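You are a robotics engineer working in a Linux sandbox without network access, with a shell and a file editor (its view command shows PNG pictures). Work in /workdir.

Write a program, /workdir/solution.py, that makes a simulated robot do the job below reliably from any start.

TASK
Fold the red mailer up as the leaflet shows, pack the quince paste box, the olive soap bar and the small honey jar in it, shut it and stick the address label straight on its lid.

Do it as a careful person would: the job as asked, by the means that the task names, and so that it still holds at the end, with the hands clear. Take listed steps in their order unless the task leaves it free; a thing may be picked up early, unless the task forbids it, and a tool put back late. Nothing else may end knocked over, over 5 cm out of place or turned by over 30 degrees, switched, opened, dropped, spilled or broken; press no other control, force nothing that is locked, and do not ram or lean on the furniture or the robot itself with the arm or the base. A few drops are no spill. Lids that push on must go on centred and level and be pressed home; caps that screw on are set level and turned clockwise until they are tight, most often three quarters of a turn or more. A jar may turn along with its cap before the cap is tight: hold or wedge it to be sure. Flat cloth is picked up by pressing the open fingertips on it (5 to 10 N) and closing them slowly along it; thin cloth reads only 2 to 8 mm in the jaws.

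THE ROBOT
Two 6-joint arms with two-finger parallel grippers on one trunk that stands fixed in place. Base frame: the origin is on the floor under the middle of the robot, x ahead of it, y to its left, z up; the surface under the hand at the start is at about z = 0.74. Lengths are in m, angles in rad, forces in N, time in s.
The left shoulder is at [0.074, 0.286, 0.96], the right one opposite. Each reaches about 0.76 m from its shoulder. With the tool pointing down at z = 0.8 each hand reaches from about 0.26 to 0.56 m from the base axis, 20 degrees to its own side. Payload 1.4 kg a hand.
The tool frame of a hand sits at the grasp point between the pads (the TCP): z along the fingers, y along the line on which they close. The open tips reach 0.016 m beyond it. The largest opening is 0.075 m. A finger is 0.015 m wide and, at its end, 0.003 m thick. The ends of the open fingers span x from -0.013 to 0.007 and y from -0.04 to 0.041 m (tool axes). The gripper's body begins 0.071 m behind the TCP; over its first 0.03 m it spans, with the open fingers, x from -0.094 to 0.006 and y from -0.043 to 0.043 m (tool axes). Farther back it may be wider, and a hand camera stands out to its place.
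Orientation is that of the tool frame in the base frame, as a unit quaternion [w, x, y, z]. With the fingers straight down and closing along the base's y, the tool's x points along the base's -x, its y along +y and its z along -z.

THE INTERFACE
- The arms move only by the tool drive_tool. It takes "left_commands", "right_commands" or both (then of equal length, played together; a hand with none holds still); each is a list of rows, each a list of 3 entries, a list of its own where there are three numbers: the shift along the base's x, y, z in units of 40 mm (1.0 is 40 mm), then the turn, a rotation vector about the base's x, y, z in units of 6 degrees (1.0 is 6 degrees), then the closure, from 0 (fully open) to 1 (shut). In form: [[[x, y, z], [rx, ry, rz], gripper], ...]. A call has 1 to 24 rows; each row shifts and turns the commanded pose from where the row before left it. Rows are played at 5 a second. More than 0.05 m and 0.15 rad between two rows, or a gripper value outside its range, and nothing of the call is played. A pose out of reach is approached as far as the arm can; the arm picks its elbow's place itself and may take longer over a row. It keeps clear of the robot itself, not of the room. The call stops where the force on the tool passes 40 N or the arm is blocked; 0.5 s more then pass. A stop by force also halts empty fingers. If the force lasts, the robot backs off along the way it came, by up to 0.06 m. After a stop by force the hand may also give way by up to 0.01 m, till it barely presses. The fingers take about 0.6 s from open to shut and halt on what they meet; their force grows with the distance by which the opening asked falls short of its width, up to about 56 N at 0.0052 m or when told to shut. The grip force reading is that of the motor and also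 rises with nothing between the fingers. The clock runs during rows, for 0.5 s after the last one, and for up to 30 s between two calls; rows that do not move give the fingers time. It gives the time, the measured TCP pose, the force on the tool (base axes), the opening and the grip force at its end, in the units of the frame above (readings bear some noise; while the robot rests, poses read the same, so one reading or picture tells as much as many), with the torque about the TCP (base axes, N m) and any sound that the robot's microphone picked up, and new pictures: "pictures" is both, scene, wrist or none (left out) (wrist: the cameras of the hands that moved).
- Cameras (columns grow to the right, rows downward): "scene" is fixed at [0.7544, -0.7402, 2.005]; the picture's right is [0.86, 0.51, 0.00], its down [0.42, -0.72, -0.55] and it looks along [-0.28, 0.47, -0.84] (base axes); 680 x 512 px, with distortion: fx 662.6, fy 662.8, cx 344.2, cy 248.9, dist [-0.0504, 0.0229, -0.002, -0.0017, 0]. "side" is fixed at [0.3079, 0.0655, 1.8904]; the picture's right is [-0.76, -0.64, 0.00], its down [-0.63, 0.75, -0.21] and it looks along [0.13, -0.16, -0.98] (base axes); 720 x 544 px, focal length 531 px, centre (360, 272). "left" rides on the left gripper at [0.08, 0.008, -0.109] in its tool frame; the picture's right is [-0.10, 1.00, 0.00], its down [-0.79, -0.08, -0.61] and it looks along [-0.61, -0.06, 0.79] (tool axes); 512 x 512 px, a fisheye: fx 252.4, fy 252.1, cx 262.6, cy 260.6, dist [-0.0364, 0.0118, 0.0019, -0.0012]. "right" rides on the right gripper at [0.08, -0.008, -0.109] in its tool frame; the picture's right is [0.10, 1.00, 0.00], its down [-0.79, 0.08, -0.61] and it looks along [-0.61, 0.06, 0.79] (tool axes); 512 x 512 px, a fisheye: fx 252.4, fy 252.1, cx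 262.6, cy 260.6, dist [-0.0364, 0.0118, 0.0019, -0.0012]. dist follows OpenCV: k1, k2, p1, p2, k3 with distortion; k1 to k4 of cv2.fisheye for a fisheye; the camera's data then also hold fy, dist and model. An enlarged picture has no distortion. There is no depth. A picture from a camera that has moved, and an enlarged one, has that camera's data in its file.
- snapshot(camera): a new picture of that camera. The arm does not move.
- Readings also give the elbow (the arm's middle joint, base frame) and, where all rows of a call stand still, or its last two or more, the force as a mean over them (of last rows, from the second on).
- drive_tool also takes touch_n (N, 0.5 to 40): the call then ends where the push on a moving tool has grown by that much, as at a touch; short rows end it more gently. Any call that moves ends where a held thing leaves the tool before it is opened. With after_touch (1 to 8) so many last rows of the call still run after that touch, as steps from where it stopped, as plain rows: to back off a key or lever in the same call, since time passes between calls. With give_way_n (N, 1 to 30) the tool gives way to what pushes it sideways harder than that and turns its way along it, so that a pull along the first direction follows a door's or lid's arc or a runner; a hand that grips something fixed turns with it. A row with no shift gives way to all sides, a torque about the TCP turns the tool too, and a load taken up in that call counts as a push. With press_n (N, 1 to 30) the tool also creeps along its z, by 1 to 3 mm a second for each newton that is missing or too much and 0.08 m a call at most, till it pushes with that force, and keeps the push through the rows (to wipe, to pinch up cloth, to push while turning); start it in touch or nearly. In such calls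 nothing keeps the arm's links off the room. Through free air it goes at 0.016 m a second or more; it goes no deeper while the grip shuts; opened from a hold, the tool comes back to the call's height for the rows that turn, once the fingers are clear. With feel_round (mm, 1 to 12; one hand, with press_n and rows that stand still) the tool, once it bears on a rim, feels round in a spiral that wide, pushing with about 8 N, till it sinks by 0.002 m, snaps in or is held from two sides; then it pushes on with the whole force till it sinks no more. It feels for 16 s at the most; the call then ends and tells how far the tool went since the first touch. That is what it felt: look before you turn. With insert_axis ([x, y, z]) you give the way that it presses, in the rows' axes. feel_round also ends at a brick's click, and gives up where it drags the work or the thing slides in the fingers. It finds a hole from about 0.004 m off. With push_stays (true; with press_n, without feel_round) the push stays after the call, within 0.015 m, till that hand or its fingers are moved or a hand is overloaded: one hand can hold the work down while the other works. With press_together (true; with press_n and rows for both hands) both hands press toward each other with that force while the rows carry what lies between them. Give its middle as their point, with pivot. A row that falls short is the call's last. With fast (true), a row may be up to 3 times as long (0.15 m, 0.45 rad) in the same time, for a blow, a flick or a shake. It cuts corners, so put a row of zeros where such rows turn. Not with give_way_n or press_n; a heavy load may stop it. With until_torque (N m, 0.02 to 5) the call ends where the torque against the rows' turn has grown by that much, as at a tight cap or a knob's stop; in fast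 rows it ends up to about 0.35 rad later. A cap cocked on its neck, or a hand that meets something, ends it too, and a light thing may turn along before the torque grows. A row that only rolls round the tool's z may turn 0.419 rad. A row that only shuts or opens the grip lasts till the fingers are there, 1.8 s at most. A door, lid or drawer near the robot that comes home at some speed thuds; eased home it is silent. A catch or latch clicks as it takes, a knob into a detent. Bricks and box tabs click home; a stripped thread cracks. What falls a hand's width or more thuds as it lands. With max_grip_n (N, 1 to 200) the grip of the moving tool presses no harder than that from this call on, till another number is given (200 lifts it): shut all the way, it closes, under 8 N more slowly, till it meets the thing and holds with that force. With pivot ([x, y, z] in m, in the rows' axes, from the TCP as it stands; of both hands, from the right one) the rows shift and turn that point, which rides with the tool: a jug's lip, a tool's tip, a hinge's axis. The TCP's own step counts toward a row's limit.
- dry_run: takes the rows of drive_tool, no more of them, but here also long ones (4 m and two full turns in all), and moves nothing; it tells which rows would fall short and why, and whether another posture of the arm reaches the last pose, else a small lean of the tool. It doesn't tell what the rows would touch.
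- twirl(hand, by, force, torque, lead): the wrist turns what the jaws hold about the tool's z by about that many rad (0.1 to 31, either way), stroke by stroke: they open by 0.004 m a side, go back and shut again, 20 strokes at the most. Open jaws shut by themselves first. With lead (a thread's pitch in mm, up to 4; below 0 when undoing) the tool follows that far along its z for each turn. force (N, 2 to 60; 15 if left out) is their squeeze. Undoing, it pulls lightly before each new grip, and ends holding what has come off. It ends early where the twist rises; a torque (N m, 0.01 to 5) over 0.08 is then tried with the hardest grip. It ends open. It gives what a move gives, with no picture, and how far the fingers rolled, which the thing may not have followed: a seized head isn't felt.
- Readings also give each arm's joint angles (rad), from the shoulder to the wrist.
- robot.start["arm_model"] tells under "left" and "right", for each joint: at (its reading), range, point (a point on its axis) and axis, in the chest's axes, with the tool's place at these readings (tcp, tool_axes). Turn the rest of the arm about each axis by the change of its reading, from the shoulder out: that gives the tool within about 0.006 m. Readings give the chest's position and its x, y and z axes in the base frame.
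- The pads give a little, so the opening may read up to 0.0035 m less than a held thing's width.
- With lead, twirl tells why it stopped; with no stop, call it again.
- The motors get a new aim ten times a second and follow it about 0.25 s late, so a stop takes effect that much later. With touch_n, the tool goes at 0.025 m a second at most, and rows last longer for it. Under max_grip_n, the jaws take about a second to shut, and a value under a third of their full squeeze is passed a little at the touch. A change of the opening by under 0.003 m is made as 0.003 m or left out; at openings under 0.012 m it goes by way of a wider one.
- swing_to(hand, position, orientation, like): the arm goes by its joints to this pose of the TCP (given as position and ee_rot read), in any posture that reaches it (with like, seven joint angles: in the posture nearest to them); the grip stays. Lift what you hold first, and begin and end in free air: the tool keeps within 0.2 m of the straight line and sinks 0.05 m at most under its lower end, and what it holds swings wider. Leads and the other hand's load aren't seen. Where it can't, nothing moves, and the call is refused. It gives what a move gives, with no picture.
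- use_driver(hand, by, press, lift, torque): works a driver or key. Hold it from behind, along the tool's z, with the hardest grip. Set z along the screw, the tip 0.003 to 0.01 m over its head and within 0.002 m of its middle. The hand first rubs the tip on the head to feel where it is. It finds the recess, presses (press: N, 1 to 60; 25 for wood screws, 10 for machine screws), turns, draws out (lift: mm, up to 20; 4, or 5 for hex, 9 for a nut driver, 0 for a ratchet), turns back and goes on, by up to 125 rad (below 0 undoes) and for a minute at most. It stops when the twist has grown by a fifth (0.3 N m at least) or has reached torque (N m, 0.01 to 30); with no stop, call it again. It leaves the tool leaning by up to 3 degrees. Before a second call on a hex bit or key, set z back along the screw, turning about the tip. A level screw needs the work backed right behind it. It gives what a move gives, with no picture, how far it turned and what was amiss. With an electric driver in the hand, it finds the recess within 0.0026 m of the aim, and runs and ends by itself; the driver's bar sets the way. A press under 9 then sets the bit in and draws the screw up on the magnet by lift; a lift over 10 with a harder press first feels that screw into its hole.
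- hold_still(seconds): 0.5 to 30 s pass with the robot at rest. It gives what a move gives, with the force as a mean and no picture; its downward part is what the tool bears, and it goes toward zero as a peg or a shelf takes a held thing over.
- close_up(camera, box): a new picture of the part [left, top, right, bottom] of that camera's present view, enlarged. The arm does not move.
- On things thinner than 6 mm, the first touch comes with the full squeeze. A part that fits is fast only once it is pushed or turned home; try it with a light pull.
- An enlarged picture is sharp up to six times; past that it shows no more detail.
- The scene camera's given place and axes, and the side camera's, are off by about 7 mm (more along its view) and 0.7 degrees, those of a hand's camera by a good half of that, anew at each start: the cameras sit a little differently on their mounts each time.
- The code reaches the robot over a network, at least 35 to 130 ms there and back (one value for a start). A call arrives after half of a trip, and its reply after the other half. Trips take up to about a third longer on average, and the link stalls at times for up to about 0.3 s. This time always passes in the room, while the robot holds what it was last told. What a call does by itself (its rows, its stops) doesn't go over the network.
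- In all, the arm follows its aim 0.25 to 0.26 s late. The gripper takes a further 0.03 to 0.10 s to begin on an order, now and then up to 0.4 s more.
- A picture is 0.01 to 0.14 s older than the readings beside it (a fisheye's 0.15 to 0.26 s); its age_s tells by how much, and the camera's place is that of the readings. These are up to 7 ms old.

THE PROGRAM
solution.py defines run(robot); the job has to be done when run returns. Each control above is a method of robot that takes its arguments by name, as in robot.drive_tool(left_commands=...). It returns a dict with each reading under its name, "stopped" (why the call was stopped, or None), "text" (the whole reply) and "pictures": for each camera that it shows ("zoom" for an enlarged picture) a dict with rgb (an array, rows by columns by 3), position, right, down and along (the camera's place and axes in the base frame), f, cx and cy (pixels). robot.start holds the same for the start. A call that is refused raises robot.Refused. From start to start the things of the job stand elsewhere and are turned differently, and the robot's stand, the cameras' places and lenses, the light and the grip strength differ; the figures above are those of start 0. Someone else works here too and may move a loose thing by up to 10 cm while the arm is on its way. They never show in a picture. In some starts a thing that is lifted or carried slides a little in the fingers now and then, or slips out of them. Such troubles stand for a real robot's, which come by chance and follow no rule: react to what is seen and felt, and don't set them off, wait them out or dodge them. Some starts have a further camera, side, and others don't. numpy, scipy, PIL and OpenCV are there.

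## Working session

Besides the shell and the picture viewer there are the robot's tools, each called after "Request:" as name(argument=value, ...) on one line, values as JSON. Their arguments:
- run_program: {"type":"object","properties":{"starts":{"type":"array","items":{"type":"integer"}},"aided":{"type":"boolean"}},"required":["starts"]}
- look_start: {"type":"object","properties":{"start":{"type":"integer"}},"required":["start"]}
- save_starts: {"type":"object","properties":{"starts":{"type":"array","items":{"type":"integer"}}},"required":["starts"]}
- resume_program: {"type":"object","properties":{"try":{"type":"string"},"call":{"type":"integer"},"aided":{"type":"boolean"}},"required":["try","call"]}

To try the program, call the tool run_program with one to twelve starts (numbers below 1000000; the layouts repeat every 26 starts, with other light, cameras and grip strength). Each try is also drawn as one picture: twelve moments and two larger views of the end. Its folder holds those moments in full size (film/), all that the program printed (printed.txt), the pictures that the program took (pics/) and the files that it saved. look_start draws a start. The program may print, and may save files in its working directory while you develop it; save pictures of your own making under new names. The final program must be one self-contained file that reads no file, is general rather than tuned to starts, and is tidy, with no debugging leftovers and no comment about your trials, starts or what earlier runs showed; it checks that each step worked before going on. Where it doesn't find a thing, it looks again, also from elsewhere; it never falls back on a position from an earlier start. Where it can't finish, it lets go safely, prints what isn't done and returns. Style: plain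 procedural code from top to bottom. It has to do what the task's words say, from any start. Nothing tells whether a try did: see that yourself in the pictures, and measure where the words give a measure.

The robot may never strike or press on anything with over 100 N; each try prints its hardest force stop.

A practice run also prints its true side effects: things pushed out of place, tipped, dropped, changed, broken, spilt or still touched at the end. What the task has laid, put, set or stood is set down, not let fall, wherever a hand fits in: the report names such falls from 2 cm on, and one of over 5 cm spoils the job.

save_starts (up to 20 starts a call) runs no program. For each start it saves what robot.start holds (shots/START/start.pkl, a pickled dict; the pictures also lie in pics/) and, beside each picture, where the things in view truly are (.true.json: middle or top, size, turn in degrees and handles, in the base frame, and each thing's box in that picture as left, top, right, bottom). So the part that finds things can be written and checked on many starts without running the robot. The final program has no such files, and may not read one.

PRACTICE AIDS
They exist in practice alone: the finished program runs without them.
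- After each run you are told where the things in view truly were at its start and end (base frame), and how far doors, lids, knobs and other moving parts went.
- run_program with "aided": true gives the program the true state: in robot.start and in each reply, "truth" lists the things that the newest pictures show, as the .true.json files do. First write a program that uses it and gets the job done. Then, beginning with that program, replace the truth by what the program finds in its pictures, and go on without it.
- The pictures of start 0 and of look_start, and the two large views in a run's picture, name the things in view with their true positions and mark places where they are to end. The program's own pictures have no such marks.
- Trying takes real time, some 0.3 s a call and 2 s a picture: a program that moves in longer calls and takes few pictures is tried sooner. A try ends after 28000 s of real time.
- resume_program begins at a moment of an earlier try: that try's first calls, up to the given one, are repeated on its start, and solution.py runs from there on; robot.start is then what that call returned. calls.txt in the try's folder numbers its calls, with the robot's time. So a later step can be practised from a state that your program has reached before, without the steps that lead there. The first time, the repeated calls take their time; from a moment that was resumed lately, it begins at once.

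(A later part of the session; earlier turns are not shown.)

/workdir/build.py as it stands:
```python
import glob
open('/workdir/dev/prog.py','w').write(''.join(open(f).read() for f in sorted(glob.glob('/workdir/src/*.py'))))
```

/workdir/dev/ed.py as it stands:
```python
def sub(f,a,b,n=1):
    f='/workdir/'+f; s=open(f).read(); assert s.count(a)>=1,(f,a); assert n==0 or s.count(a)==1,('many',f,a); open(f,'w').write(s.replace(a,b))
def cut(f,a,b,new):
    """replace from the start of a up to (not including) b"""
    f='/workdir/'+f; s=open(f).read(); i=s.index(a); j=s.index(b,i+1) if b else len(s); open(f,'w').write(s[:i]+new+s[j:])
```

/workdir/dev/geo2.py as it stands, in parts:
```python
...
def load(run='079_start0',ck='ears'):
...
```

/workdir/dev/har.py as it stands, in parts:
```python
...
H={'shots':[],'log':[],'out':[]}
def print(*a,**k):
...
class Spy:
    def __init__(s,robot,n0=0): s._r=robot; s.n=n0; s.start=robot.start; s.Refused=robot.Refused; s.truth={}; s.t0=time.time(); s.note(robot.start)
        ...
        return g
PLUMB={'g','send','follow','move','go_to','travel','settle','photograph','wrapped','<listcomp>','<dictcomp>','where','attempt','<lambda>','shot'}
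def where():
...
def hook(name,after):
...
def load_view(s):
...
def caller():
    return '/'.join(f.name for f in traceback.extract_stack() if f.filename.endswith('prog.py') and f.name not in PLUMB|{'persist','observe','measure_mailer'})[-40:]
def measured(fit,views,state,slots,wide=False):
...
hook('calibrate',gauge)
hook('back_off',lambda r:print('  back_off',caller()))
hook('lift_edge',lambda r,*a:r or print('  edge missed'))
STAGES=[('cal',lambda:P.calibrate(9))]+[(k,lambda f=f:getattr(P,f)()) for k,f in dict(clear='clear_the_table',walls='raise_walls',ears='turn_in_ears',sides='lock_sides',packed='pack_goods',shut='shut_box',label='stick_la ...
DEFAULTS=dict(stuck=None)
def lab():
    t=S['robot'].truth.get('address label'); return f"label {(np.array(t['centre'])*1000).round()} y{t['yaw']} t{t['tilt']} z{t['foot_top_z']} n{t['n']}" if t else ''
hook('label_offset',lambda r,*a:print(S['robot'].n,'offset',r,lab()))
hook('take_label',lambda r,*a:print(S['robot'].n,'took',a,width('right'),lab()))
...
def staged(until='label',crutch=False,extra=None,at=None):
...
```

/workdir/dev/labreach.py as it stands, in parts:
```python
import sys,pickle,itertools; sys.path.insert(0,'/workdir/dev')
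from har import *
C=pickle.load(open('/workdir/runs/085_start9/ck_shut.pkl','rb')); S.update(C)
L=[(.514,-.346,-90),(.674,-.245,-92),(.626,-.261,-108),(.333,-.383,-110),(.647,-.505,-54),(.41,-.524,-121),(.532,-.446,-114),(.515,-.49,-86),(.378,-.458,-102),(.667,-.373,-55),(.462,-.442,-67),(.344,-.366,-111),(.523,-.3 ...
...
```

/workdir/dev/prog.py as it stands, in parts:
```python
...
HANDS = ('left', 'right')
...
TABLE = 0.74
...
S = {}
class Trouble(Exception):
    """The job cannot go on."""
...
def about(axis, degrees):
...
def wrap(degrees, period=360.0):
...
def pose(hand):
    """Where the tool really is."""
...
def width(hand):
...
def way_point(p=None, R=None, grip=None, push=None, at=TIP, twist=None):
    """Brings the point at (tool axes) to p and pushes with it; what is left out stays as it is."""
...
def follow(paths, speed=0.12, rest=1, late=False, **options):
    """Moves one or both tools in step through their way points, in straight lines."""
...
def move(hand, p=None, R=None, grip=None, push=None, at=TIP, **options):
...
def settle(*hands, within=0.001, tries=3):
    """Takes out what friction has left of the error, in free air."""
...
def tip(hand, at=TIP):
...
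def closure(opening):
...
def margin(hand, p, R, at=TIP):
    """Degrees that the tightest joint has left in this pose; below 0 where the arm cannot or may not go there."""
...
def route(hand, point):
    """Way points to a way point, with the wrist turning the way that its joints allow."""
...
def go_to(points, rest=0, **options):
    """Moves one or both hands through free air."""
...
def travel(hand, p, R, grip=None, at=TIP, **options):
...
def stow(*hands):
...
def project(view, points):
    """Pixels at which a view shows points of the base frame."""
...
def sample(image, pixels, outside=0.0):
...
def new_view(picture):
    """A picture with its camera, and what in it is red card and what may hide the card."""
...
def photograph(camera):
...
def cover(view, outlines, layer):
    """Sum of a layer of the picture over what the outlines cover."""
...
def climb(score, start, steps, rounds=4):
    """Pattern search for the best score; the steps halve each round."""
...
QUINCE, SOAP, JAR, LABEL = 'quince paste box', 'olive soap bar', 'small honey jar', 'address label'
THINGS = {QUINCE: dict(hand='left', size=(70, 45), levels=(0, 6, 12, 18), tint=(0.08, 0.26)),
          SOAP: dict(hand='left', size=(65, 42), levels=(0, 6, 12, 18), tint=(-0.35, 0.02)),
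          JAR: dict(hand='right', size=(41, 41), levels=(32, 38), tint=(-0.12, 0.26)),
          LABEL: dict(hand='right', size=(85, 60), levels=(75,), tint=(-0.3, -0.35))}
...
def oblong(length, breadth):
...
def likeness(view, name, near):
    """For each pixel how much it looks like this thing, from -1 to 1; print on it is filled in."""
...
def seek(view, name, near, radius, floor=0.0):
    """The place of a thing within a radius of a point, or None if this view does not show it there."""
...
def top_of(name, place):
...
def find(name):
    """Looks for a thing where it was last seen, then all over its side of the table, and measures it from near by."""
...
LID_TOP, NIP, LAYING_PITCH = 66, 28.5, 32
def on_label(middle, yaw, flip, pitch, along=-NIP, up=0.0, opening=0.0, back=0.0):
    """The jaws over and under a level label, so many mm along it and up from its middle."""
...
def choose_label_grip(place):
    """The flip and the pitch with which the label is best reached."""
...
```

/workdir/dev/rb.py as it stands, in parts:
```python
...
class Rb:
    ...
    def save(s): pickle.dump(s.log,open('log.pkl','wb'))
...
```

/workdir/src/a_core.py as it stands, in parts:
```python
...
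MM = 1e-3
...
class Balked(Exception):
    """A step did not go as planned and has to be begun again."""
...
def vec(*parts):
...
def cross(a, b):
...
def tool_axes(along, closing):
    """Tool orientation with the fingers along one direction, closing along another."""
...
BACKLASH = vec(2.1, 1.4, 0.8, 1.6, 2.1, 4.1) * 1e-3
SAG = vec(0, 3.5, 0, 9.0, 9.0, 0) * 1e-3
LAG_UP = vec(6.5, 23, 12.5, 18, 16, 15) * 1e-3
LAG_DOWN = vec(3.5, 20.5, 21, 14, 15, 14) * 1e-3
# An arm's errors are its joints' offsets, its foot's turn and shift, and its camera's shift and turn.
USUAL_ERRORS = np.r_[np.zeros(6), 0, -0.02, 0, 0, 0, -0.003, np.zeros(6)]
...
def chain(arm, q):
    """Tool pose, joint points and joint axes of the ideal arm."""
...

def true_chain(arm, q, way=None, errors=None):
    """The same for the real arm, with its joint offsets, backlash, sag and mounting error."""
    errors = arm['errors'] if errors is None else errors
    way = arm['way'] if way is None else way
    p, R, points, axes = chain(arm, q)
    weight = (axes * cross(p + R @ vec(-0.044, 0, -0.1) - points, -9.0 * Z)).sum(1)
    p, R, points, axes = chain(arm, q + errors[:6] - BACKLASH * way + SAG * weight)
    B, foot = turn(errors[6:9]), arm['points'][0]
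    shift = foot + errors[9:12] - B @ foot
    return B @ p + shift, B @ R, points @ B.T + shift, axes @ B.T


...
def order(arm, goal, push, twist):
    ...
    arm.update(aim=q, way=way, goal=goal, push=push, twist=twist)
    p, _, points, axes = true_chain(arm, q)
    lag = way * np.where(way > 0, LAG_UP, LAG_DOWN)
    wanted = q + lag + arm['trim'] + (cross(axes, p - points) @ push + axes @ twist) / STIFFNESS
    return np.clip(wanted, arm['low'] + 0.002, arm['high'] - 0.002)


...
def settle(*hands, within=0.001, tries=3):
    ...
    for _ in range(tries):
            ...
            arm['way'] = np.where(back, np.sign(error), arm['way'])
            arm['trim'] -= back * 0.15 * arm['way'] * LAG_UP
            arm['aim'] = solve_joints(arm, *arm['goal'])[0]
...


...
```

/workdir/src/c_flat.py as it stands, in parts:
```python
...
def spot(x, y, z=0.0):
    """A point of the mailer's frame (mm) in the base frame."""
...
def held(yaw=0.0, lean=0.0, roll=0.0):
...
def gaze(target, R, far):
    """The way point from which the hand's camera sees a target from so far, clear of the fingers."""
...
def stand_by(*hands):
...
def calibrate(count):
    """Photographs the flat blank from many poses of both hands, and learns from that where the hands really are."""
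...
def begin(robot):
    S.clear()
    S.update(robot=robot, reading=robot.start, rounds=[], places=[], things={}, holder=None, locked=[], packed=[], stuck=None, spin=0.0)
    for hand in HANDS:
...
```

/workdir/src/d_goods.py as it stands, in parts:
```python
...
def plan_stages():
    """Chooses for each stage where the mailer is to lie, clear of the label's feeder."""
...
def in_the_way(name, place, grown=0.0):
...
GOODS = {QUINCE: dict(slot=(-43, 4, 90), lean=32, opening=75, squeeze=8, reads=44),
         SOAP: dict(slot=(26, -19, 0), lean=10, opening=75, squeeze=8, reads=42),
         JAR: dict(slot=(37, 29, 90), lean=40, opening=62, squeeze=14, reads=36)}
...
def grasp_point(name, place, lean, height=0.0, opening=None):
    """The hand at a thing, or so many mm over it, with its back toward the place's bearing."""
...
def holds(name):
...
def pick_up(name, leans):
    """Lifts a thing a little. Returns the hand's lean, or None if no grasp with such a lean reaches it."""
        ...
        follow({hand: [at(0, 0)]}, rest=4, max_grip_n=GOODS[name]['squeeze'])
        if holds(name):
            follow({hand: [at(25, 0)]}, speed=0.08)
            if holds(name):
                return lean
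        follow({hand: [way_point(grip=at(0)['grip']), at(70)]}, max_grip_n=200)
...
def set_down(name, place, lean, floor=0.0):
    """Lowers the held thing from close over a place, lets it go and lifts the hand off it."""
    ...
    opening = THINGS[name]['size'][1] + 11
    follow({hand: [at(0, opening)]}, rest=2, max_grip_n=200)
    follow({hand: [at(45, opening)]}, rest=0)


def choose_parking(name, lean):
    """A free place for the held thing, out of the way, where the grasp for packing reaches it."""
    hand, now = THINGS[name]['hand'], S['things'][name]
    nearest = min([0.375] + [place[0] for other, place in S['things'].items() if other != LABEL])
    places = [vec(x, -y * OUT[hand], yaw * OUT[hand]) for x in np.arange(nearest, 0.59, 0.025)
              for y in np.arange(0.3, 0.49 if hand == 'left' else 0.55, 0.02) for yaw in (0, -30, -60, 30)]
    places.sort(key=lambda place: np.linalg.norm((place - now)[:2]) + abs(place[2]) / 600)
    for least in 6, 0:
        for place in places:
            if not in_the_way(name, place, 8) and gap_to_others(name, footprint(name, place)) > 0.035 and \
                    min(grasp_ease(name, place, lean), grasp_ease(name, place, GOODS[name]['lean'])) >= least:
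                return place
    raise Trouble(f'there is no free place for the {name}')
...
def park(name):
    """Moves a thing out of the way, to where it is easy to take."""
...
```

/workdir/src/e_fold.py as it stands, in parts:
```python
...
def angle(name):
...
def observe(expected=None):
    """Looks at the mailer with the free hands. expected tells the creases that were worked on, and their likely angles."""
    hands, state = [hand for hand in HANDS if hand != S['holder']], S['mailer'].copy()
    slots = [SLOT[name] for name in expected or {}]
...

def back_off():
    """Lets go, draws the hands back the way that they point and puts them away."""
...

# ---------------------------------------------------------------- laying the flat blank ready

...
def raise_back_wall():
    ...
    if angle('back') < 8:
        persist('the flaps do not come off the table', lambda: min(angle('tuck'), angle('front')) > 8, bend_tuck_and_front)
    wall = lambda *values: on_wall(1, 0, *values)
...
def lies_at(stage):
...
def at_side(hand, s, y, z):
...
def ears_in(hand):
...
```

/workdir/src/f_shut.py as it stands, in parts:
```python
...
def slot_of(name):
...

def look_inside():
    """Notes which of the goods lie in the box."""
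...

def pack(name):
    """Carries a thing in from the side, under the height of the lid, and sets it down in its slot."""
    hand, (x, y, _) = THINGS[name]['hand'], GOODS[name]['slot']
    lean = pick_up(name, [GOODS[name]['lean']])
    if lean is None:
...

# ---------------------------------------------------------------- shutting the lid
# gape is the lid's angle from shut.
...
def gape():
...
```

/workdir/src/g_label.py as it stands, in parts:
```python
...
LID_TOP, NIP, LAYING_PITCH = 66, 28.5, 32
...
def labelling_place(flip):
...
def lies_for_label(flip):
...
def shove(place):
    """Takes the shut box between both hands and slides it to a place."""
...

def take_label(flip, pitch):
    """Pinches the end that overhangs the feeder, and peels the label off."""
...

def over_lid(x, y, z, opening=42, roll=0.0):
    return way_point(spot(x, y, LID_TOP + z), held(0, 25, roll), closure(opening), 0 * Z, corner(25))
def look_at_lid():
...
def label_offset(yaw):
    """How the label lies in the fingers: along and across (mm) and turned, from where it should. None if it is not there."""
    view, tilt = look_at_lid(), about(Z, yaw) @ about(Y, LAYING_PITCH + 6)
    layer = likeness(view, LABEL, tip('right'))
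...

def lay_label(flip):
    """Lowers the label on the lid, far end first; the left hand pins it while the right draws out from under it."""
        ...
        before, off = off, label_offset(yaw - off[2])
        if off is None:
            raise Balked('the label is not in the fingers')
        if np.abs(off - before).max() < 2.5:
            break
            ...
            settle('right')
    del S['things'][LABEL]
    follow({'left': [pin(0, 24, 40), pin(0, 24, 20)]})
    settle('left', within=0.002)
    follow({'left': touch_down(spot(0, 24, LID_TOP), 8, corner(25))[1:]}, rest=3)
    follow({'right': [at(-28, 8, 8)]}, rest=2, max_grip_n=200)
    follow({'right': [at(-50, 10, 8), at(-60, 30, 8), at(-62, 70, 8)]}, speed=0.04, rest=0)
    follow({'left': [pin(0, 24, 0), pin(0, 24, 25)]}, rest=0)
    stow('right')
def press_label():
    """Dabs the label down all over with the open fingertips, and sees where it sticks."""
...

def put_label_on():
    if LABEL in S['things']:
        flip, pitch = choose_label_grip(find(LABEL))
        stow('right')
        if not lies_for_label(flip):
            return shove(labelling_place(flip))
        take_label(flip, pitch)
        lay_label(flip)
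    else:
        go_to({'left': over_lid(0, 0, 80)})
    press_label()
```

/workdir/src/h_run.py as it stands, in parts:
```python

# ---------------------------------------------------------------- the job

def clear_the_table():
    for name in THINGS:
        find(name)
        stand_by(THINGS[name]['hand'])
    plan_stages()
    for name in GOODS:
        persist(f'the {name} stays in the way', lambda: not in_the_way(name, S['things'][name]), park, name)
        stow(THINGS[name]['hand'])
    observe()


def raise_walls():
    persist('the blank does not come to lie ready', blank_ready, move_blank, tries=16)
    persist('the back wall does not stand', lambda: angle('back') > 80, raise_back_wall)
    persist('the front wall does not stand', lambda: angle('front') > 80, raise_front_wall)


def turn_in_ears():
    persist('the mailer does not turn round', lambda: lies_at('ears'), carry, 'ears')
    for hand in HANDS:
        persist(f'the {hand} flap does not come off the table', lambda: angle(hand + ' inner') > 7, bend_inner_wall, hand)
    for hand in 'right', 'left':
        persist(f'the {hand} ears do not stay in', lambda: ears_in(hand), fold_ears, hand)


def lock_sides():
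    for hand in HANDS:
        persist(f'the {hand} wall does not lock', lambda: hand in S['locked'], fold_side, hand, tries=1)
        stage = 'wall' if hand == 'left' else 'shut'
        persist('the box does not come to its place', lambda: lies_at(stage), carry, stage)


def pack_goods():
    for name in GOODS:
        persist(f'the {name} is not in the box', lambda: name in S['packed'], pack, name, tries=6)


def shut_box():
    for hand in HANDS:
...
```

```bash
cd /workdir; cat >> dev/har.py <<'E'
def zoom(p,half,name,camera='scene'):
    v=new_view(S['robot'].start['pictures'][camera]) if 'scene_view' not in H and camera in S['robot'].start.get('pictures',{}) else H.get('scene_view') or photograph(camera)
    H['scene_view']=v; c=project(v,p); h=half*v['f']/np.linalg.norm(p-v['p'])
    r=S['robot'].close_up(camera=camera,box=[int(c[0]-h),int(c[1]-h),int(c[0]+h),int(c[1]+h)]); cv2.imwrite(name+'.png',r['pictures']['zoom']['rgb'][:,:,::-1])
def shot(camera,name): cv2.imwrite(name+'.png',S['robot'].snapshot(camera=camera)['pictures'][camera]['rgb'][:,:,::-1])
E
cat > dev/mt.py <<'E'
import sys,glob
from PIL import Image
fs=[f for a in sys.argv[2:] for f in sorted(glob.glob('/workdir/runs/'+a+'.png'))]; n=min(4,len(fs)); s=int(sys.argv[1])
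im=Image.new('RGB',(n*s,(len(fs)+n-1)//n*s))
for i,f in enumerate(fs): im.paste(Image.open(f).convert('RGB').resize((s,s),Image.LANCZOS),((i%n)*s,(i//n)*s))
im.save('/tmp/m.png'); print([f.split('/')[-1] for f in fs])
E
cat > solution.py <<'E'
import sys
sys.path.insert(0,'/workdir/dev')
from har import *
def extra():
    place=P.find(LABEL); flip,pitch=choose_label_grip(place); opening=27
    at = lambda *step: on_label(top_of(LABEL, place), place[2], flip, pitch, *step)
    def st(n): shot('right',n); print(n,about(Z,place[2]).T@(tip('right')-top_of(LABEL,place))*1000,width('right'),S['reading']['right_grasp_force'],lab())
    go_to({'right': at(-NIP, 40, opening, 35)})
    for back in 30, 0:
        follow({'right': [at(-NIP, 0, opening, back)]}, speed=0.06)
        settle('right'); st(f'a{30-back}')
    follow({'right': [at()]}, rest=4, max_grip_n=15); st('b'); zoom(top_of(LABEL,place),.07,'b2')
    for i,s in enumerate([(-26,10),(-24,20),(-14,40),(-14,90)]):
        follow({'right': [at(*s)]}, speed=0.04); st(f'c{i}')
run=staged('shut',crutch=True,at='085_start9/ck_shut',extra=extra)
E
```

```text
(no output)
```

Request:
resume_program(try="085_start9", call=767, aided=true)

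```text
start 9: the program ran to its end; ended at 1478 s after 24 calls; force stops 0; side effects: fp label is still touched; picture: runs/087_start9/film.png
truly, at the start (base frame, m): red mailer middle [0.554, -0.001, 0.741], turned 65.0 degrees; quince paste box middle [0.501, 0.35, 0.749], turned 169.0 degrees; red mailer inside top [0.55, 0.0, 0.743], turned 65.0 degrees; olive soap bar middle [0.68, 0.29, 0.749], turned 136.0 degrees; small honey jar middle [0.423, -0.263, 0.759], turned 22.0 degrees; address label middle [0.667, -0.373, 0.815], turned -55.0 degrees; red mailer left lid wing middle [0.339, -0.021, 0.741], turned to 0.0 degrees (shut 90.0, open 0.0); red mailer left back ear middle [0.418, -0.072, 0.741], turned to 0.0 degrees (shut 90.0, open 0.0); red mailer left inner wall middle [0.468, -0.181, 0.741], turned to 0.0 degrees (shut 90.0, open 0.0); red mailer left wall top middle [0.483, -0.15, 0.741], turned to 0.0 degrees (shut 90.0, open 0.0); red mailer left outer wall middle [0.498, -0.119, 0.741], turned to 0.0 degrees (shut 90.0, open 0.0); red mailer lid middle [0.387, 0.078, 0.741], turned to -0.0 degrees (shut 90.0, open 0.0); red mailer back wall middle [0.469, 0.039, 0.741], turned to -0.0 degrees (shut 90.0, open 0.0); red mailer tuck flap middle [0.308, 0.116, 0.741], turned to -0.0 degrees (shut 90.0, open 0.0); red mailer left front ear middle [0.584, -0.151, 0.741], turned to -0.0 degrees (shut 90.0, open 0.0); red mailer right lid wing middle [0.434, 0.178, 0.741], turned to 0.0 degrees (shut 90.0, open 0.0)
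truly, at the end (base frame, m): address label middle [0.675, -0.368, 0.877], turned -55.0 degrees; label feeder middle [0.7, -0.35, 0.777], turned -55.0 degrees; red mailer left wall top middle [0.381, 0.121, 0.804], turned to 93.9 degrees (shut 90.0, open 0.0); red mailer left outer wall middle [0.381, 0.124, 0.773], turned to 89.6 degrees (shut 90.0, open 0.0); red mailer left lid wing middle [0.381, 0.113, 0.779], turned to 89.0 degrees (shut 90.0, open 0.0); red mailer left inner wall middle [0.381, 0.117, 0.773], turned to 85.4 degrees (shut 90.0, open 0.0); red mailer lid middle [0.379, 0.026, 0.802], turned to 91.3 degrees (shut 90.0, open 0.0); red mailer front wall middle [0.317, 0.027, 0.773], turned to 89.3 degrees (shut 90.0, open 0.0); red mailer tuck flap middle [0.32, 0.027, 0.772], turned to 88.3 degrees (shut 90.0, open 0.0); red mailer back wall middle [0.439, 0.024, 0.773], turned to 90.9 degrees (shut 90.0, open 0.0); red mailer right wall top middle [0.376, -0.07, 0.804], turned to 94.1 degrees (shut 90.0, open 0.0); red mailer right inner wall middle [0.376, -0.066, 0.773], turned to 85.2 degrees (shut 90.0, open 0.0); leaflet middle [0.93, -0.097, 0.873], turned -98.0 degrees; red mailer right outer wall middle [0.376, -0.073, 0.773], turned to 89.6 degrees (shut 90.0, open 0.0)
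truly, parts that move: red mailer left lid wing turns from 90 (shut) to 0 (open) degrees: 0 at the start, 0 to 89 on the way, 89 at the end; red mailer left back ear turns from 90 (shut) to 0 (open) degrees: 0 at the start, 0 to 0 on the way, 0 at the end; red mailer left inner wall turns from 90 (shut) to 0 (open) degrees: 0 at the start, 0 to 85.4 on the way, 85.4 at the end; red mailer left wall top turns from 90 (shut) to 0 (open) degrees: 0 at the start, 0 to 93.9 on the way, 93.9 at the end; red mailer left outer wall turns from 90 (shut) to 0 (open) degrees: 0 at the start, 0 to 89.6 on the way, 89.6 at the end; red mailer lid turns from 90 (shut) to 0 (open) degrees: -0 at the start, -0 to 91.3 on the way, 91.3 at the end; red mailer back wall turns from 90 (shut) to 0 (open) degrees: -0 at the start, -0 to 90.9 on the way, 90.9 at the end; red mailer tuck flap turns from 90 (shut) to 0 (open) degrees: -0 at the start, -0 to 88.3 on the way, 88.3 at the end
done shut
```

```bash
cd /workdir; cat runs/087_start9/out.txt | cut -c1-200; python3 dev/mt.py 340 '087_start9/[abc]*[0-9b]' '087_start9/b'
```

```text
resumed /workdir/runs/085_start9/ck_shut.pkl
769 found addres [ 660.  -375.4   36. ] e(4 -0 1.5)
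a0 [-54.5   2.7  12.1] 0.027 0.1 label [ 667. -373.  815.] y-55.0 t0 z[0.814, 0.816] n775
a30 [-28.6   0.2   0.3] 0.027 0.0 label [ 667. -373.  815.] y-55.0 t0 z[0.814, 0.816] n779
b [-27.2   0.6   8.8] 0.0007 5.2 label [ 668. -372.  822.] y-55.0 t0 z[0.815, 0.83] n781
c0 [-26.3   1.4  10.8] 0.0005 3.8 label [ 669. -372.  822.] y-55.0 t0 z[0.815, 0.83] n785
c1 [-26.6   1.5  10.7] 0.0005 3.7 label [ 669. -372.  823.] y-55.0 t1 z[0.815, 0.83] n787
c2 [-13.1   2.   30.4] 0.0005 3.1 label [ 678. -365.  833.] y-55.0 t23 z[0.815, 0.85] n789
c3 [-12.2   1.7  82.1] 0.0005 2.7 label [ 676. -368.  877.] y-55.0 t36 z[0.852, 0.902] n791
== ck z call 791 t=1477.9 real=32
['a0.png', 'a30.png', 'b2.png', 'c0.png', 'c1.png', 'c2.png', 'c3.png', 'b.png']
```

View /tmp/m.png

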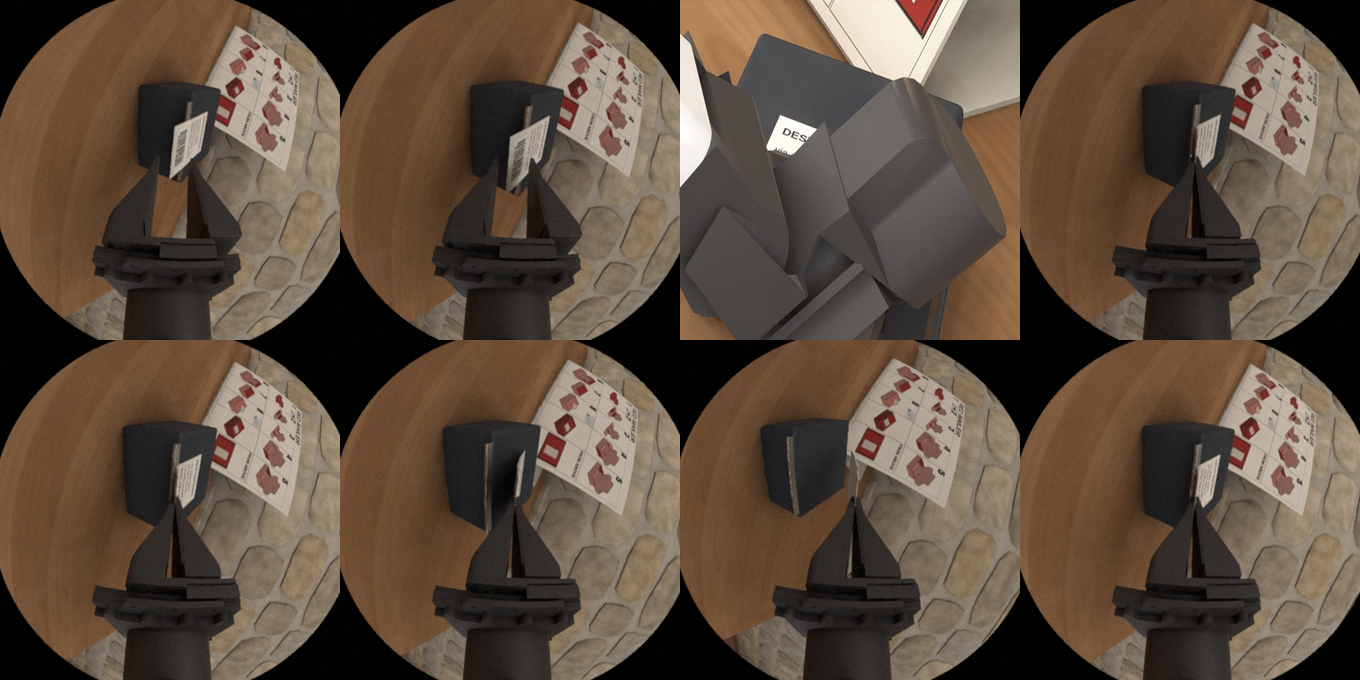

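```bash
cd /workdir; python3 dev/lagfit.py >/dev/null; python3 - <<'E'
import pickle,numpy as np
np.set_printoptions(precision=1,suppress=True,linewidth=200)
D=[d for d in pickle.load(open('/tmp/lag.pkl','rb')) if not(d['run']=='083_start9' and 448<d['n']<647) and d['run']!='081_start0']
A={k:np.array([d[k] for d in D]) for k in D[0]}
def rob(Xm,y):
    w=np.ones(len(y))
    for _ in range(15):
        b=np.linalg.lstsq(Xm*w[:,None],y*w,rcond=None)[0]; r=y-Xm@b; w=1/np.sqrt(1+(r/6)**2)
    return b,1.48*np.median(np.abs(r))
for j in range(6):
    for lo,hi in((.004,.03),(.03,.15),(.15,9)):
        mv=A['dq'][:,j]*A['way'][:,j]; m=(np.abs(A['way'][:,j])>.99)&(mv>lo)&(mv<hi); y=A['y'][m,j]*1000; w=A['way'][m,j]; g=9*A['hand'][m,j]; one=np.ones(m.sum())
        if j in(0,5): b,s=rob(np.c_[w,one],y)
        elif j==4: b,s=rob(np.c_[w,one,w*np.abs(g),g],y)
        else: b,s=rob(np.c_[w,one,w*g,g],y)
        print(j,(lo,hi),m.sum(),'w,1,wg,g',b,'sd %.1f'%s,'g',np.percentile(g,[5,50,95]))
E
```

```text
0 (0.004, 0.03) 37 w,1,wg,g [6.3 0.9] sd 3.0 g [0. 0. 0.]
0 (0.03, 0.15) 79 w,1,wg,g [6.7 0.8] sd 3.5 g [0. 0. 0.]
0 (0.15, 9) 839 w,1,wg,g [5.4 0.5] sd 5.3 g [0. 0. 0.]
1 (0.004, 0.03) 47 w,1,wg,g [-1.7 -3.2  7.5 -0.3] sd 5.5 g [2.2 2.8 4.7]
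1 (0.03, 0.15) 204 w,1,wg,g [ 2.4  4.9  5.7 -2.2] sd 6.5 g [2.1 2.9 4.1]
1 (0.15, 9) 576 w,1,wg,g [ 1.2  6.2  5.5 -2.3] sd 7.3 g [2.3 2.7 4.1]
2 (0.004, 0.03) 76 w,1,wg,g [13.1 -0.2  1.1 -2.3] sd 6.1 g [1.5 2.1 2.9]
2 (0.03, 0.15) 143 w,1,wg,g [ 8.6  0.8  1.8 -2.5] sd 8.4 g [1.5 2.3 2.8]
2 (0.15, 9) 587 w,1,wg,g [  4.5 -17.1   4.8   5.2] sd 8.5 g [2.2 2.5 2.9]
3 (0.004, 0.03) 92 w,1,wg,g [12.3  1.7  1.7 -1.7] sd 6.0 g [-0.   0.   0.8]
3 (0.03, 0.15) 504 w,1,wg,g [17.2 -3.7 -3.6 10.1] sd 7.7 g [-0.   0.   0.6]
3 (0.15, 9) 424 w,1,wg,g [14.9  4.9  4.3 -7.8] sd 8.4 g [-0.   0.4  0.8]
4 (0.004, 0.03) 139 w,1,wg,g [11.4  1.3 10.6 -9.2] sd 3.0 g [-0.   0.   0.1]
4 (0.03, 0.15) 355 w,1,wg,g [11.5  0.3 14.7 -8.6] sd 3.1 g [-0.   0.   0.1]
4 (0.15, 9) 238 w,1,wg,g [ 18.3   1.8  -2.8 -13.8] sd 10.2 g [-0.3  0.   0.4]
5 (0.004, 0.03) 124 w,1,wg,g [12.7 -0.6] sd 4.5 g [-0.  0.  0.]
5 (0.03, 0.15) 148 w,1,wg,g [16.2  1.8] sd 6.8 g [-0.  0.  0.]
5 (0.15, 9) 465 w,1,wg,g [15.5 -0.2] sd 6.8 g [-0.  0.  0.]
```

```bash
cd /workdir; python3 - <<'E'
import sys; sys.path.insert(0,'/workdir/dev')
from ed import *
f='src/a_core.py'
sub(f,'''LAG_UP = vec(6.5, 23, 12.5, 18, 16, 15) * 1e-3
LAG_DOWN = vec(3.5, 20.5, 21, 14, 15, 14) * 1e-3
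''','''# A joint trails its order by its friction and is off it by a bias; both grow with the torque of the hand's weight.
FRICTION = np.array([(5.5, 2, 9, 15.5, 12.5, 14.5), (0, 5.8, 3, 0, 12, 0)]) * 1e-3
BIAS = np.array([(1, 5.5, -4.3, 1.5, 0.5, 0), (0, -2.2, 0, 0, -9, 0)]) * 1e-3
''')
sub(f,'''def true_chain(arm''','''def weight_torques(p, R, points, axes):
    return (axes * cross(p + R @ vec(-0.044, 0, -0.1) - points, -9.0 * Z)).sum(1)


def true_chain(arm''')
sub(f,'''    p, R, points, axes = chain(arm, q)
    weight = (axes * cross(p + R @ vec(-0.044, 0, -0.1) - points, -9.0 * Z)).sum(1)
    p, R, points, axes = chain(arm, q + errors[:6] - BACKLASH * way + SAG * weight)''','''    p, R, points, axes = chain(arm, q + errors[:6] - BACKLASH * way + SAG * weight_torques(*chain(arm, q)))''')
sub(f,'''    p, _, points, axes = true_chain(arm, q)
    lag = way * np.where(way > 0, LAG_UP, LAG_DOWN)
''','''    p, R, points, axes = true_chain(arm, q)
    load = weight_torques(p, R, points, axes)
    lag = way * (FRICTION[0] + FRICTION[1] * np.abs(load)) + BIAS[0] + BIAS[1] * load
''')
sub(f,"back * 0.15 * arm['way'] * LAG_UP","back * 0.002 * arm['way']")
f='src/g_label.py'
cut(f,'def take_label(','def over_lid(','''def fit_label(view, outline, starts, steps, hidden=False):
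    """Fits the values of an outline to the label's white, part of which the hand may hide. None if it is not there."""
    layer = likeness(view, LABEL, outline(starts[0]).mean(0))
    layer[hidden & (view['hand'] > 0) & (layer < 0)] = 0
    values, worth = max((climb(lambda values: cover(view, [outline(values)], layer), start, steps, 5) for start in starts),
                        key=lambda result: result[1])
    return values if worth > 0.55 * cover(view, [outline(values)], np.ones_like(layer)) else None


def take_label(flip, pitch):
    """Measures the label from close by, pinches the end that overhangs the feeder, and peels it off."""
    middle, yaw, opening = top_of(LABEL, S['things'][LABEL]), S['things'][LABEL][2], np.interp(pitch, (25, 60), (32, 44))
    at = lambda *step: on_label(middle, yaw, flip, pitch, *step)
    go_to({'right': at(-NIP, 45, opening, 35)})
    follow({'right': [at(-NIP, 15, opening, 35)]}, speed=0.08, rest=2)
    view = photograph('right')
    axes = tool_axes(middle - view['p'], Z) * MM
    off = fit_label(view, lambda off: middle + axes @ off[:3] + oblong(85, 60) * MM @ about(Z, yaw + off[3]).T, [np.zeros(4)],
                    vec(3, 3, 5, 3))
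    if off is None or np.abs(off).max() > 20:
        raise Balked('the label has moved')
    middle, yaw = middle + axes @ off[:3], yaw + off[3]
    for back in 25, 0:
        follow({'right': [at(-NIP, 2, opening, back)]}, speed=0.06)
        settle('right', within=0.002, tries=2)
    follow({'right': [at(-NIP, 2)]}, rest=4, max_grip_n=20)
    follow({'right': [at(-24, 20), at(-14, 40), at(-14, 90)]}, speed=0.04, carrying=True)


''')
cut(f,"    view, tilt = look_at_lid()","def lay_label",'''    tilt = about(Z, yaw) @ about(Y, LAYING_PITCH + 6)
    outline = lambda off: tip('right') + (oblong(85, 60) @ about(Z, off[2]).T + vec(NIP + off[0], off[1], 0)) * MM @ tilt.T
    return fit_label(look_at_lid(), outline, [vec(0, 0, turned) for turned in (0, -25, 25)], vec(4, 4, 6), True)


''')
sub('dev/har.py',"hook('label_offset',lambda r,*a:print(S['robot'].n,'offset',r,lab()))","hook('fit_label',lambda r,*a:print(S['robot'].n,'offset',r,lab()))")
E
python3 build.py; cat > solution.py <<'E'
import sys
sys.path.insert(0,'/workdir/dev')
from har import *
run=staged('label',crutch=True,at='085_start9/ck_shut')
E
```

```text
(no output)
```

Request:
resume_program(try="085_start9", call=767, aided=true)

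```text
start 9: the program ran to its end; ended at 1598 s after 83 calls; force stops 0; side effects: none; picture: runs/088_start9/film.png
truly, at the start (base frame, m): red mailer middle [0.554, -0.001, 0.741], turned 65.0 degrees; quince paste box middle [0.501, 0.35, 0.749], turned 169.0 degrees; red mailer inside top [0.55, 0.0, 0.743], turned 65.0 degrees; olive soap bar middle [0.68, 0.29, 0.749], turned 136.0 degrees; small honey jar middle [0.423, -0.263, 0.759], turned 22.0 degrees; address label middle [0.667, -0.373, 0.815], turned -55.0 degrees; red mailer left lid wing middle [0.339, -0.021, 0.741], turned to 0.0 degrees (shut 90.0, open 0.0); red mailer left back ear middle [0.418, -0.072, 0.741], turned to 0.0 degrees (shut 90.0, open 0.0); red mailer left inner wall middle [0.468, -0.181, 0.741], turned to 0.0 degrees (shut 90.0, open 0.0); red mailer left wall top middle [0.483, -0.15, 0.741], turned to 0.0 degrees (shut 90.0, open 0.0); red mailer left outer wall middle [0.498, -0.119, 0.741], turned to 0.0 degrees (shut 90.0, open 0.0); red mailer lid middle [0.387, 0.078, 0.741], turned to -0.0 degrees (shut 90.0, open 0.0); red mailer back wall middle [0.469, 0.039, 0.741], turned to -0.0 degrees (shut 90.0, open 0.0); red mailer tuck flap middle [0.308, 0.116, 0.741], turned to -0.0 degrees (shut 90.0, open 0.0); red mailer left front ear middle [0.584, -0.151, 0.741], turned to -0.0 degrees (shut 90.0, open 0.0); red mailer right lid wing middle [0.434, 0.178, 0.741], turned to 0.0 degrees (shut 90.0, open 0.0)
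truly, at the end (base frame, m): red mailer middle [0.442, 0.023, 0.741], turned -53.0 degrees; red mailer inside top [0.445, 0.025, 0.743], turned -53.0 degrees; address label middle [0.443, 0.021, 0.804], turned -52.0 degrees; red mailer left wall top middle [0.385, 0.099, 0.804], turned to 93.9 degrees (shut 90.0, open 0.0); red mailer left outer wall middle [0.383, 0.101, 0.773], turned to 89.6 degrees (shut 90.0, open 0.0); red mailer left lid wing middle [0.39, 0.093, 0.779], turned to 89.0 degrees (shut 90.0, open 0.0); red mailer left inner wall middle [0.387, 0.096, 0.773], turned to 85.4 degrees (shut 90.0, open 0.0); red mailer left front ear middle [0.357, 0.078, 0.772], turned to 89.6 degrees (shut 90.0, open 0.0); red mailer right wall top middle [0.499, -0.054, 0.804], turned to 94.1 degrees (shut 90.0, open 0.0); red mailer lid middle [0.442, 0.023, 0.802], turned to 91.2 degrees (shut 90.0, open 0.0); red mailer back wall middle [0.49, 0.059, 0.773], turned to 91.0 degrees (shut 90.0, open 0.0); red mailer front wall middle [0.392, -0.015, 0.773], turned to 89.4 degrees (shut 90.0, open 0.0); red mailer tuck flap middle [0.394, -0.013, 0.772], turned to 88.3 degrees (shut 90.0, open 0.0); red mailer right outer wall middle [0.501, -0.056, 0.773], turned to 89.6 degrees (shut 90.0, open 0.0); red mailer right lid wing middle [0.494, -0.047, 0.779], turned to 89.0 degrees (shut 90.0, open 0.0); red mailer right inner wall middle [0.496, -0.051, 0.773], turned to 85.3 degrees (shut 90.0, open 0.0)
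truly, parts that move: red mailer left lid wing turns from 90 (shut) to 0 (open) degrees: 0 at the start, 0 to 89.1 on the way, 89 at the end; red mailer left back ear turns from 90 (shut) to 0 (open) degrees: 0 at the start, 0 to 0 on the way, 0 at the end; red mailer left inner wall turns from 90 (shut) to 0 (open) degrees: 0 at the start, 0 to 85.4 on the way, 85.4 at the end; red mailer left wall top turns from 90 (shut) to 0 (open) degrees: 0 at the start, 0 to 93.9 on the way, 93.9 at the end; red mailer left outer wall turns from 90 (shut) to 0 (open) degrees: 0 at the start, 0 to 90.4 on the way, 89.6 at the end; red mailer lid turns from 90 (shut) to 0 (open) degrees: -0 at the start, -0 to 91.3 on the way, 91.2 at the end; red mailer back wall turns from 90 (shut) to 0 (open) degrees: -0 at the start, -0 to 91.2 on the way, 91 at the end; red mailer tuck flap turns from 90 (shut) to 0 (open) degrees: -0 at the start, -0 to 88.6 on the way, 88.3 at the end
done label
```

```bash
cd /workdir; cat runs/088_start9/out.txt | cut -c1-200
```

```text
resumed /workdir/runs/085_start9/ck_shut.pkl
769 found addres [ 661.5 -374.6   36. ] e(6 0 1.5)
781 put_label_on/shove n435 0.90 <438 22 -53> F=87 B=93 lf=91 rf=89 lb=85 rb=86 LO=90 LT=94 LI=85 RO=90 RT=94 RI=85 lid=91 lw=89 rw=89 tk=87
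784 found addres [ 661.  -374.9   36. ] e(5 0 1.5)
788 offset [ -0.8   1.5 -11.2  -0.9] label [ 667. -373.  815.] y-55.0 t0 z[0.814, 0.816] n788
796 took (1, 30) 0.0002 label [ 677. -371.  886.] y-56.0 t36 z[0.862, 0.911] n796
803 offset [ 7.8 -6.  -0.5] label [458.  26. 843.] y-54.0 t38 z[0.818, 0.869] n803
809 offset [ 9.2 -5.2 -2. ] label [449.  27. 846.] y-53.0 t37 z[0.821, 0.872] n809
846 put_label_on/press_label n439 0.91 e(2 -1 0.2)  [442 23 -53] F=89 B=91 lf=90 LO=90 LT=94 LI=85 RO=90 RT=94 RI=85 lid=91 lw=89 tk=88
850 stuck [433.6  21.3  37.5] label [443.  21. 804.] y-52.0 t2 z[0.803, 0.806] n850 [442 23 -53] F=8
== ck label call 850 t=1598.2 real=226
== ck z call 850 t=1598.2 real=226
```

```bash
cd /workdir; python3 - <<'E'
import sys; sys.path.insert(0,'/workdir/dev')
from ed import *
f='src/e_fold.py'
cut(f,'def back_off(','# ---------------------------------------------------------------- laying the flat','''def withdraw(hand):
    """Lets go, but not of the label, draws the hand back the way that it points and puts it away."""
    p, R = tip(hand), pose(hand)[1]
    opening = min(75, width(hand) / MM + 15 * (width(hand) > 0.001))
    follow({hand: [way_point(p, R, None if S['carried'] == LABEL else closure(opening), 0 * Z)]}, rest=3, max_grip_n=200)
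    for point in p - 0.06 * R[:, 2], vec(*(p - 0.08 * R[:, 2])[:2], 0.97):
        if p[2] < 0.96 and margin(hand, point, R) > 1:
            move(hand, point, rest=0)
    stow(hand)


def back_off():
    """Puts back what is carried, and takes the hands away from the work, the holding one last."""
    for _ in range(4):
        try:
            if S['carried'] in GOODS:
                put_back()
            for hand in sorted(HANDS, key=lambda hand: hand == S['holder']):
                withdraw(hand)
            S['holder'] = None
            return
        except Balked:
            continue
    raise Trouble('the hands do not come free')


def persist(what, done, step, *arguments, creases=(), tries=4):
    """Repeats a step, which works on these creases, till it shows to be done."""
    for _ in range(tries):
        if done():
            return
        try:
            step(*arguments)
        except Balked:
            back_off()
            observe({name: angle(name) for name in creases})
    if not done():
        raise Trouble(what)


''')
sub(f,"    hands, state = [hand for hand in HANDS if hand != S['holder']], S['mailer'].copy()","    hands = ['left'] if S['carried'] else [hand for hand in HANDS if hand != S['holder']]\n    state = S['mailer'].copy()")
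sub(f,"min(angle('tuck'), angle('front')) > 8, bend_tuck_and_front)","min(angle('tuck'), angle('front')) > 8, bend_tuck_and_front,\n                creases=('tuck', 'front'))")
f='src/d_goods.py'
sub(f,'''            if holds(name):
                return lean
''','''            if holds(name):
                S.update(carried=name, taken=(vec(*seen[:2], yaw), lean))
                return lean
''')
sub(f,'''    follow({hand: [at(0, opening)]}, rest=2, max_grip_n=200)
    follow({hand: [at(45, opening)]}, rest=0)
''','''    follow({hand: [at(0, opening)]}, rest=2, max_grip_n=200)
    S['carried'] = None
    follow({hand: [at(45, opening)]}, rest=0)


def put_back():
    """Sets the carried thing down where it was taken, if it is still in the fingers."""
    name, (place, lean) = S['carried'], S['taken']
    hand = THINGS[name]['hand']
    if holds(name):
        follow({hand: [way_point(vec(*tip(hand)[:2], TABLE + 0.12), push=0 * Z)]}, rest=0, carrying=True)
        follow({hand: route(hand, grasp_point(name, place, lean, 105, 0)) + [grasp_point(name, place, lean, 20, 0)]}, carrying=True)
        set_down(name, place, lean)
        S['things'][name] = place
    S['carried'] = None
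''')
f='src/f_shut.py'
cut(f,'def look_inside(','def pack(','''def look_inside(name):
    """Notes whether a thing lies in the box, looking from one side and if need be from another."""
    for attitude in held(0, 10), held(40, 15, 10), held(70, 25):
        if name not in S['packed']:
            travel('left', at_side('left', 120, -40, 170), held(0, 10), 0)
            go_to({'left': gaze(spot(0, -20), attitude, 0.28)}, rest=2)
            if seek(photograph('left'), name, spot(0, 0), 0.085, 3) is not None:
                S['packed'].append(name)
    stow('left')


''')
cut(f,"    lean = pick_up(name, [GOODS","# ---------------------------------------------------------------- shutting",'''    if name not in S['things']:
        look_inside(name)
        return name in S['packed'] or find(name)
    lean = pick_up(name, [GOODS[name]['lean']])
    if lean is None:
        park(name)
        return stow(hand)
    del S['things'][name]
    over = lambda p, height, opening=0: grasp_point(name, vec(*p[:2], slot_of(name)[2]), lean, height, opening)
    gate, rim = at_side(hand, 225, -35, 0), spot(x, min(y, 0) - 10)
    follow({hand: [way_point(tip(hand) + 0.075 * Z)]}, rest=0, carrying=True)
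    follow({hand: route(hand, over(gate, 105)) + [over(rim, 105)]}, speed=0.15, rest=0, carrying=True)
    if not holds(name):
        raise Balked(f'the {name} has slipped')
    follow({hand: [over(slot_of(name), 63), over(slot_of(name), 33)]}, speed=0.08, rest=0, carrying=True)
    set_down(name, slot_of(name), lean, 3)
    follow({hand: [over(rim, 105, 55), over(gate, 105, 55)]}, speed=0.15, rest=0)
    observe()


''')
sub('src/c_flat.py',"holder=None, locked","holder=None, carried=None, locked")
f='src/g_label.py'
cut(f,"def fit_label(","def take_label",'''def fit_label(view, outline, starts, steps, hidden=False):
    """Fits the values of an outline to the label's white, part of which the hand may hide. None if it is not there."""
    layer = likeness(view, LABEL, outline(starts[0]).mean(0))
    layer[hidden & (view['hand'] > 0) & (layer < 0)] = 0
    values, worth = max((climb(lambda values: cover(view, [outline(values)], layer), start, steps) for start in starts),
                        key=lambda result: result[1])
    if worth < 0.55 * cover(view, [outline(values)], np.ones_like(layer)):
        return None
    blue = cv2.morphologyEx(view['rgb'][..., 2], cv2.MORPH_CLOSE, np.ones((5, 5)))

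    def contrast(values):
        corners = outline(values)
        pixels = project(view, np.linspace(corners, np.roll(corners, -1, 0), 12)[1:-1])
        normals = np.gradient(pixels, axis=0)[..., ::-1] * (1, -1)
        normals *= np.sign(((pixels - pixels.mean((0, 1))) * normals).sum()) / np.linalg.norm(normals, axis=-1, keepdims=True)
        return (sample(blue, pixels - 1.2 * normals) - sample(blue, pixels + 1.2 * normals)).sum()

    return climb(contrast, values, steps / 2)[0]


''')
sub(f,"    follow({'right': [at(-NIP, 2)]}, rest=4, max_grip_n=20)\n","    follow({'right': [at(-NIP, 2)]}, rest=4, max_grip_n=20)\n    S.update(carried=LABEL, taken=(at(-NIP, 2), flip))\n")
sub(f,"        if off is None:\n            raise Balked('the label is not in the fingers')","        if off is None:\n            S['carried'] = None\n            raise Balked('the label is not in the fingers')")
sub(f,"    follow({'right': [at(-28, 8, 8)]}, rest=2, max_grip_n=200)\n","    follow({'right': [at(-28, 8, 8)]}, rest=2, max_grip_n=200)\n    S['carried'] = None\n")
sub(f,"    del S['things'][LABEL]\n","    S['things'].pop(LABEL, None)\n")
cut(f,"def put_label_on(",None,'''def put_label_on():
    if LABEL in S['things'] and not S['carried']:
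        flip, pitch = choose_label_grip(find(LABEL))
        stow('right')
        if not lies_for_label(flip):
            return shove(labelling_place(flip))
        take_label(flip, pitch)
    if S['carried']:
        lay_label(S['taken'][1])
    else:
        go_to({'left': over_lid(0, 0, 80)})
    press_label()
''')
open('/workdir/src/h_run.py','w').write('''

# ---------------------------------------------------------------- the job

def clear_the_table():
    if not S['rounds']:
        calibrate(9)
    for name in THINGS:
        find(name)
        stand_by(THINGS[name]['hand'])
    plan_stages()
    for name in GOODS:
        persist(f'the {name} stays in the way', lambda: not in_the_way(name, S['things'][name]), park, name)
        stow(THINGS[name]['hand'])
    observe()


def raise_walls():
    if angle('back') < 8:
        persist('the blank does not come to lie ready', blank_ready, move_blank, tries=16)
    persist('the back wall does not stand', lambda: angle('back') > 80, raise_back_wall, creases=('back', 'lid'))
    persist('the front wall does not stand', lambda: angle('front') > 80, raise_front_wall, creases=('front',))


def turn_in_ears():
    persist('the mailer does not turn round', lambda: lies_at('ears'), carry, 'ears')
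    for hand in HANDS:
        persist(f'the {hand} flap does not come off the table', lambda: angle(hand + ' inner') > 7, bend_inner_wall, hand,
                creases=(hand + ' inner',))
    for hand in 'right', 'left':
        persist(f'the {hand} ears do not stay in', lambda: ears_in(hand), fold_ears, hand,
                creases=(hand + ' front ear', hand + ' back ear'))


def lock_sides():
    for hand, stage in ('left', 'wall'), ('right', 'shut'):
        persist(f'the {hand} wall does not lock', lambda: hand in S['locked'], fold_side, hand,
                creases=(hand + ' outer', hand + ' top', hand + ' inner'), tries=2)
        persist('the box does not come to its place', lambda: lies_at(stage), carry, stage)


def pack_goods():
    for name in GOODS:
        persist(f'the {name} is not in the box', lambda: name in S['packed'], pack, name, tries=10)


def shut_box():
    persist('the box does not come to its place', lambda: gape() < 70 or lies_at('shut'), carry, 'shut')
    for hand in HANDS:
        persist(f'the {hand} wing does not stay bent', lambda: angle(hand + ' wing') > 55, crease_wing, hand, creases=(hand + ' wing',))
    persist('the tuck flap does not stay bent', lambda: angle('tuck') > 45, crease_tuck, creases=('tuck', 'lid'))
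    persist('the wings do not go in', lambda: gape() < 62, enter_wings, creases=('lid', 'left wing', 'right wing'))
    persist('the lid does not shut', lambda: gape() < 5, shut_lid, creases=('tuck', 'lid'))


def stick_label():
    persist('the label is not on the lid', lambda: S['stuck'] is not None, put_label_on, tries=7)
    if abs(wrap(S['stuck'][2] - S['mailer'][2] - 90, 180)) > 8:
        raise Trouble('the label is not straight')


def carry_out(stage):
    """Does a stage of the job; held up between two steps, it takes the hands away and goes on."""
    for _ in range(3):
        try:
            return stage()
        except Balked:
            back_off()
    raise Trouble('the arms are held up again and again')


def give_up():
    """Leaves nothing in the hands, and the hands clear of the work."""
    try:
        if S['carried'] == LABEL:
            point = S['taken'][0]
            go_to({'right': {**point, 'p': point['p'] + 0.08 * Z}})
            follow({'right': [point, way_point(grip=closure(20))]}, speed=0.05, rest=3)
            S['carried'] = None
        back_off()
    except (Trouble, Balked, S['robot'].Refused):
        print('The hands could not be taken away.')


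def run(robot):
    begin(robot)
    to_do = {clear_the_table: 'making room', raise_walls: 'the front and back walls', turn_in_ears: 'the ears',
             lock_sides: 'the side walls', pack_goods: 'packing', shut_box: 'shutting the lid', stick_label: 'the label'}
    try:
        for stage in list(to_do):
            carry_out(stage)
            del to_do[stage]
    except (Trouble, robot.Refused) as trouble:
        give_up()
        print(f'Stopped, as {trouble}. Not done: {", ".join(to_do.values())}.')
        return
    print('The mailer is folded, packed, shut and labelled.')
''')
sub('dev/har.py',"lambda f=f:getattr(P,f)()","lambda f=f:P.carry_out(getattr(P,f))")
sub('dev/har.py',"DEFAULTS=dict(stuck=None)","DEFAULTS=dict(stuck=None,carried=None)")
sub('dev/har.py',"'attempt',","'attempt','take_up_pose',")
sub('dev/har.py',"PLUMB|{'persist',","PLUMB|{'persist','carry_out',")
sub('dev/har.py',"hook('back_off',lambda r:print('  back_off',caller()))","def balk(s,*a): print('  balk',S['robot'].n,where(),*a); Exception.__init__(s,*a)\nP.Balked.__init__=balk")
E
python3 build.py; python3 - <<'E'
import sys,pickle; sys.path.insert(0,'/workdir/dev')
from har import *
S.update(pickle.load(open('runs/088_start9/ck_z.pkl','rb')))
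for s in pickle.load(open('runs/088_start9/shots.pkl','rb')):
    if s['n']==788:
        view=load_view(s); middle=vec(.661,-.3749,.815); yaw=36; axes = tool_axes(middle - view['p'], Z) * MM; t=time.time()
        off=fit_label.__wrapped__ if hasattr(fit_label,'__wrapped__') else fit_label
        off=off(view, lambda off: middle + axes @ off[:3] + oblong(85, 60) * MM @ about(Z, yaw + off[3]).T, [np.zeros(4)],vec(3, 3, 5, 3)); print(off,about(Z,36).T@axes@off[:3]*1000,time.time()-t)
E
cat > solution.py <<'E'
import sys
sys.path.insert(0,'/workdir/dev')
from har import *
run=staged('label',crutch=True)
E
```

```text
[-1.1  1.5 -9.1 -1.1] [-7.3  2.4  5.1] 0.4479033946990967
```

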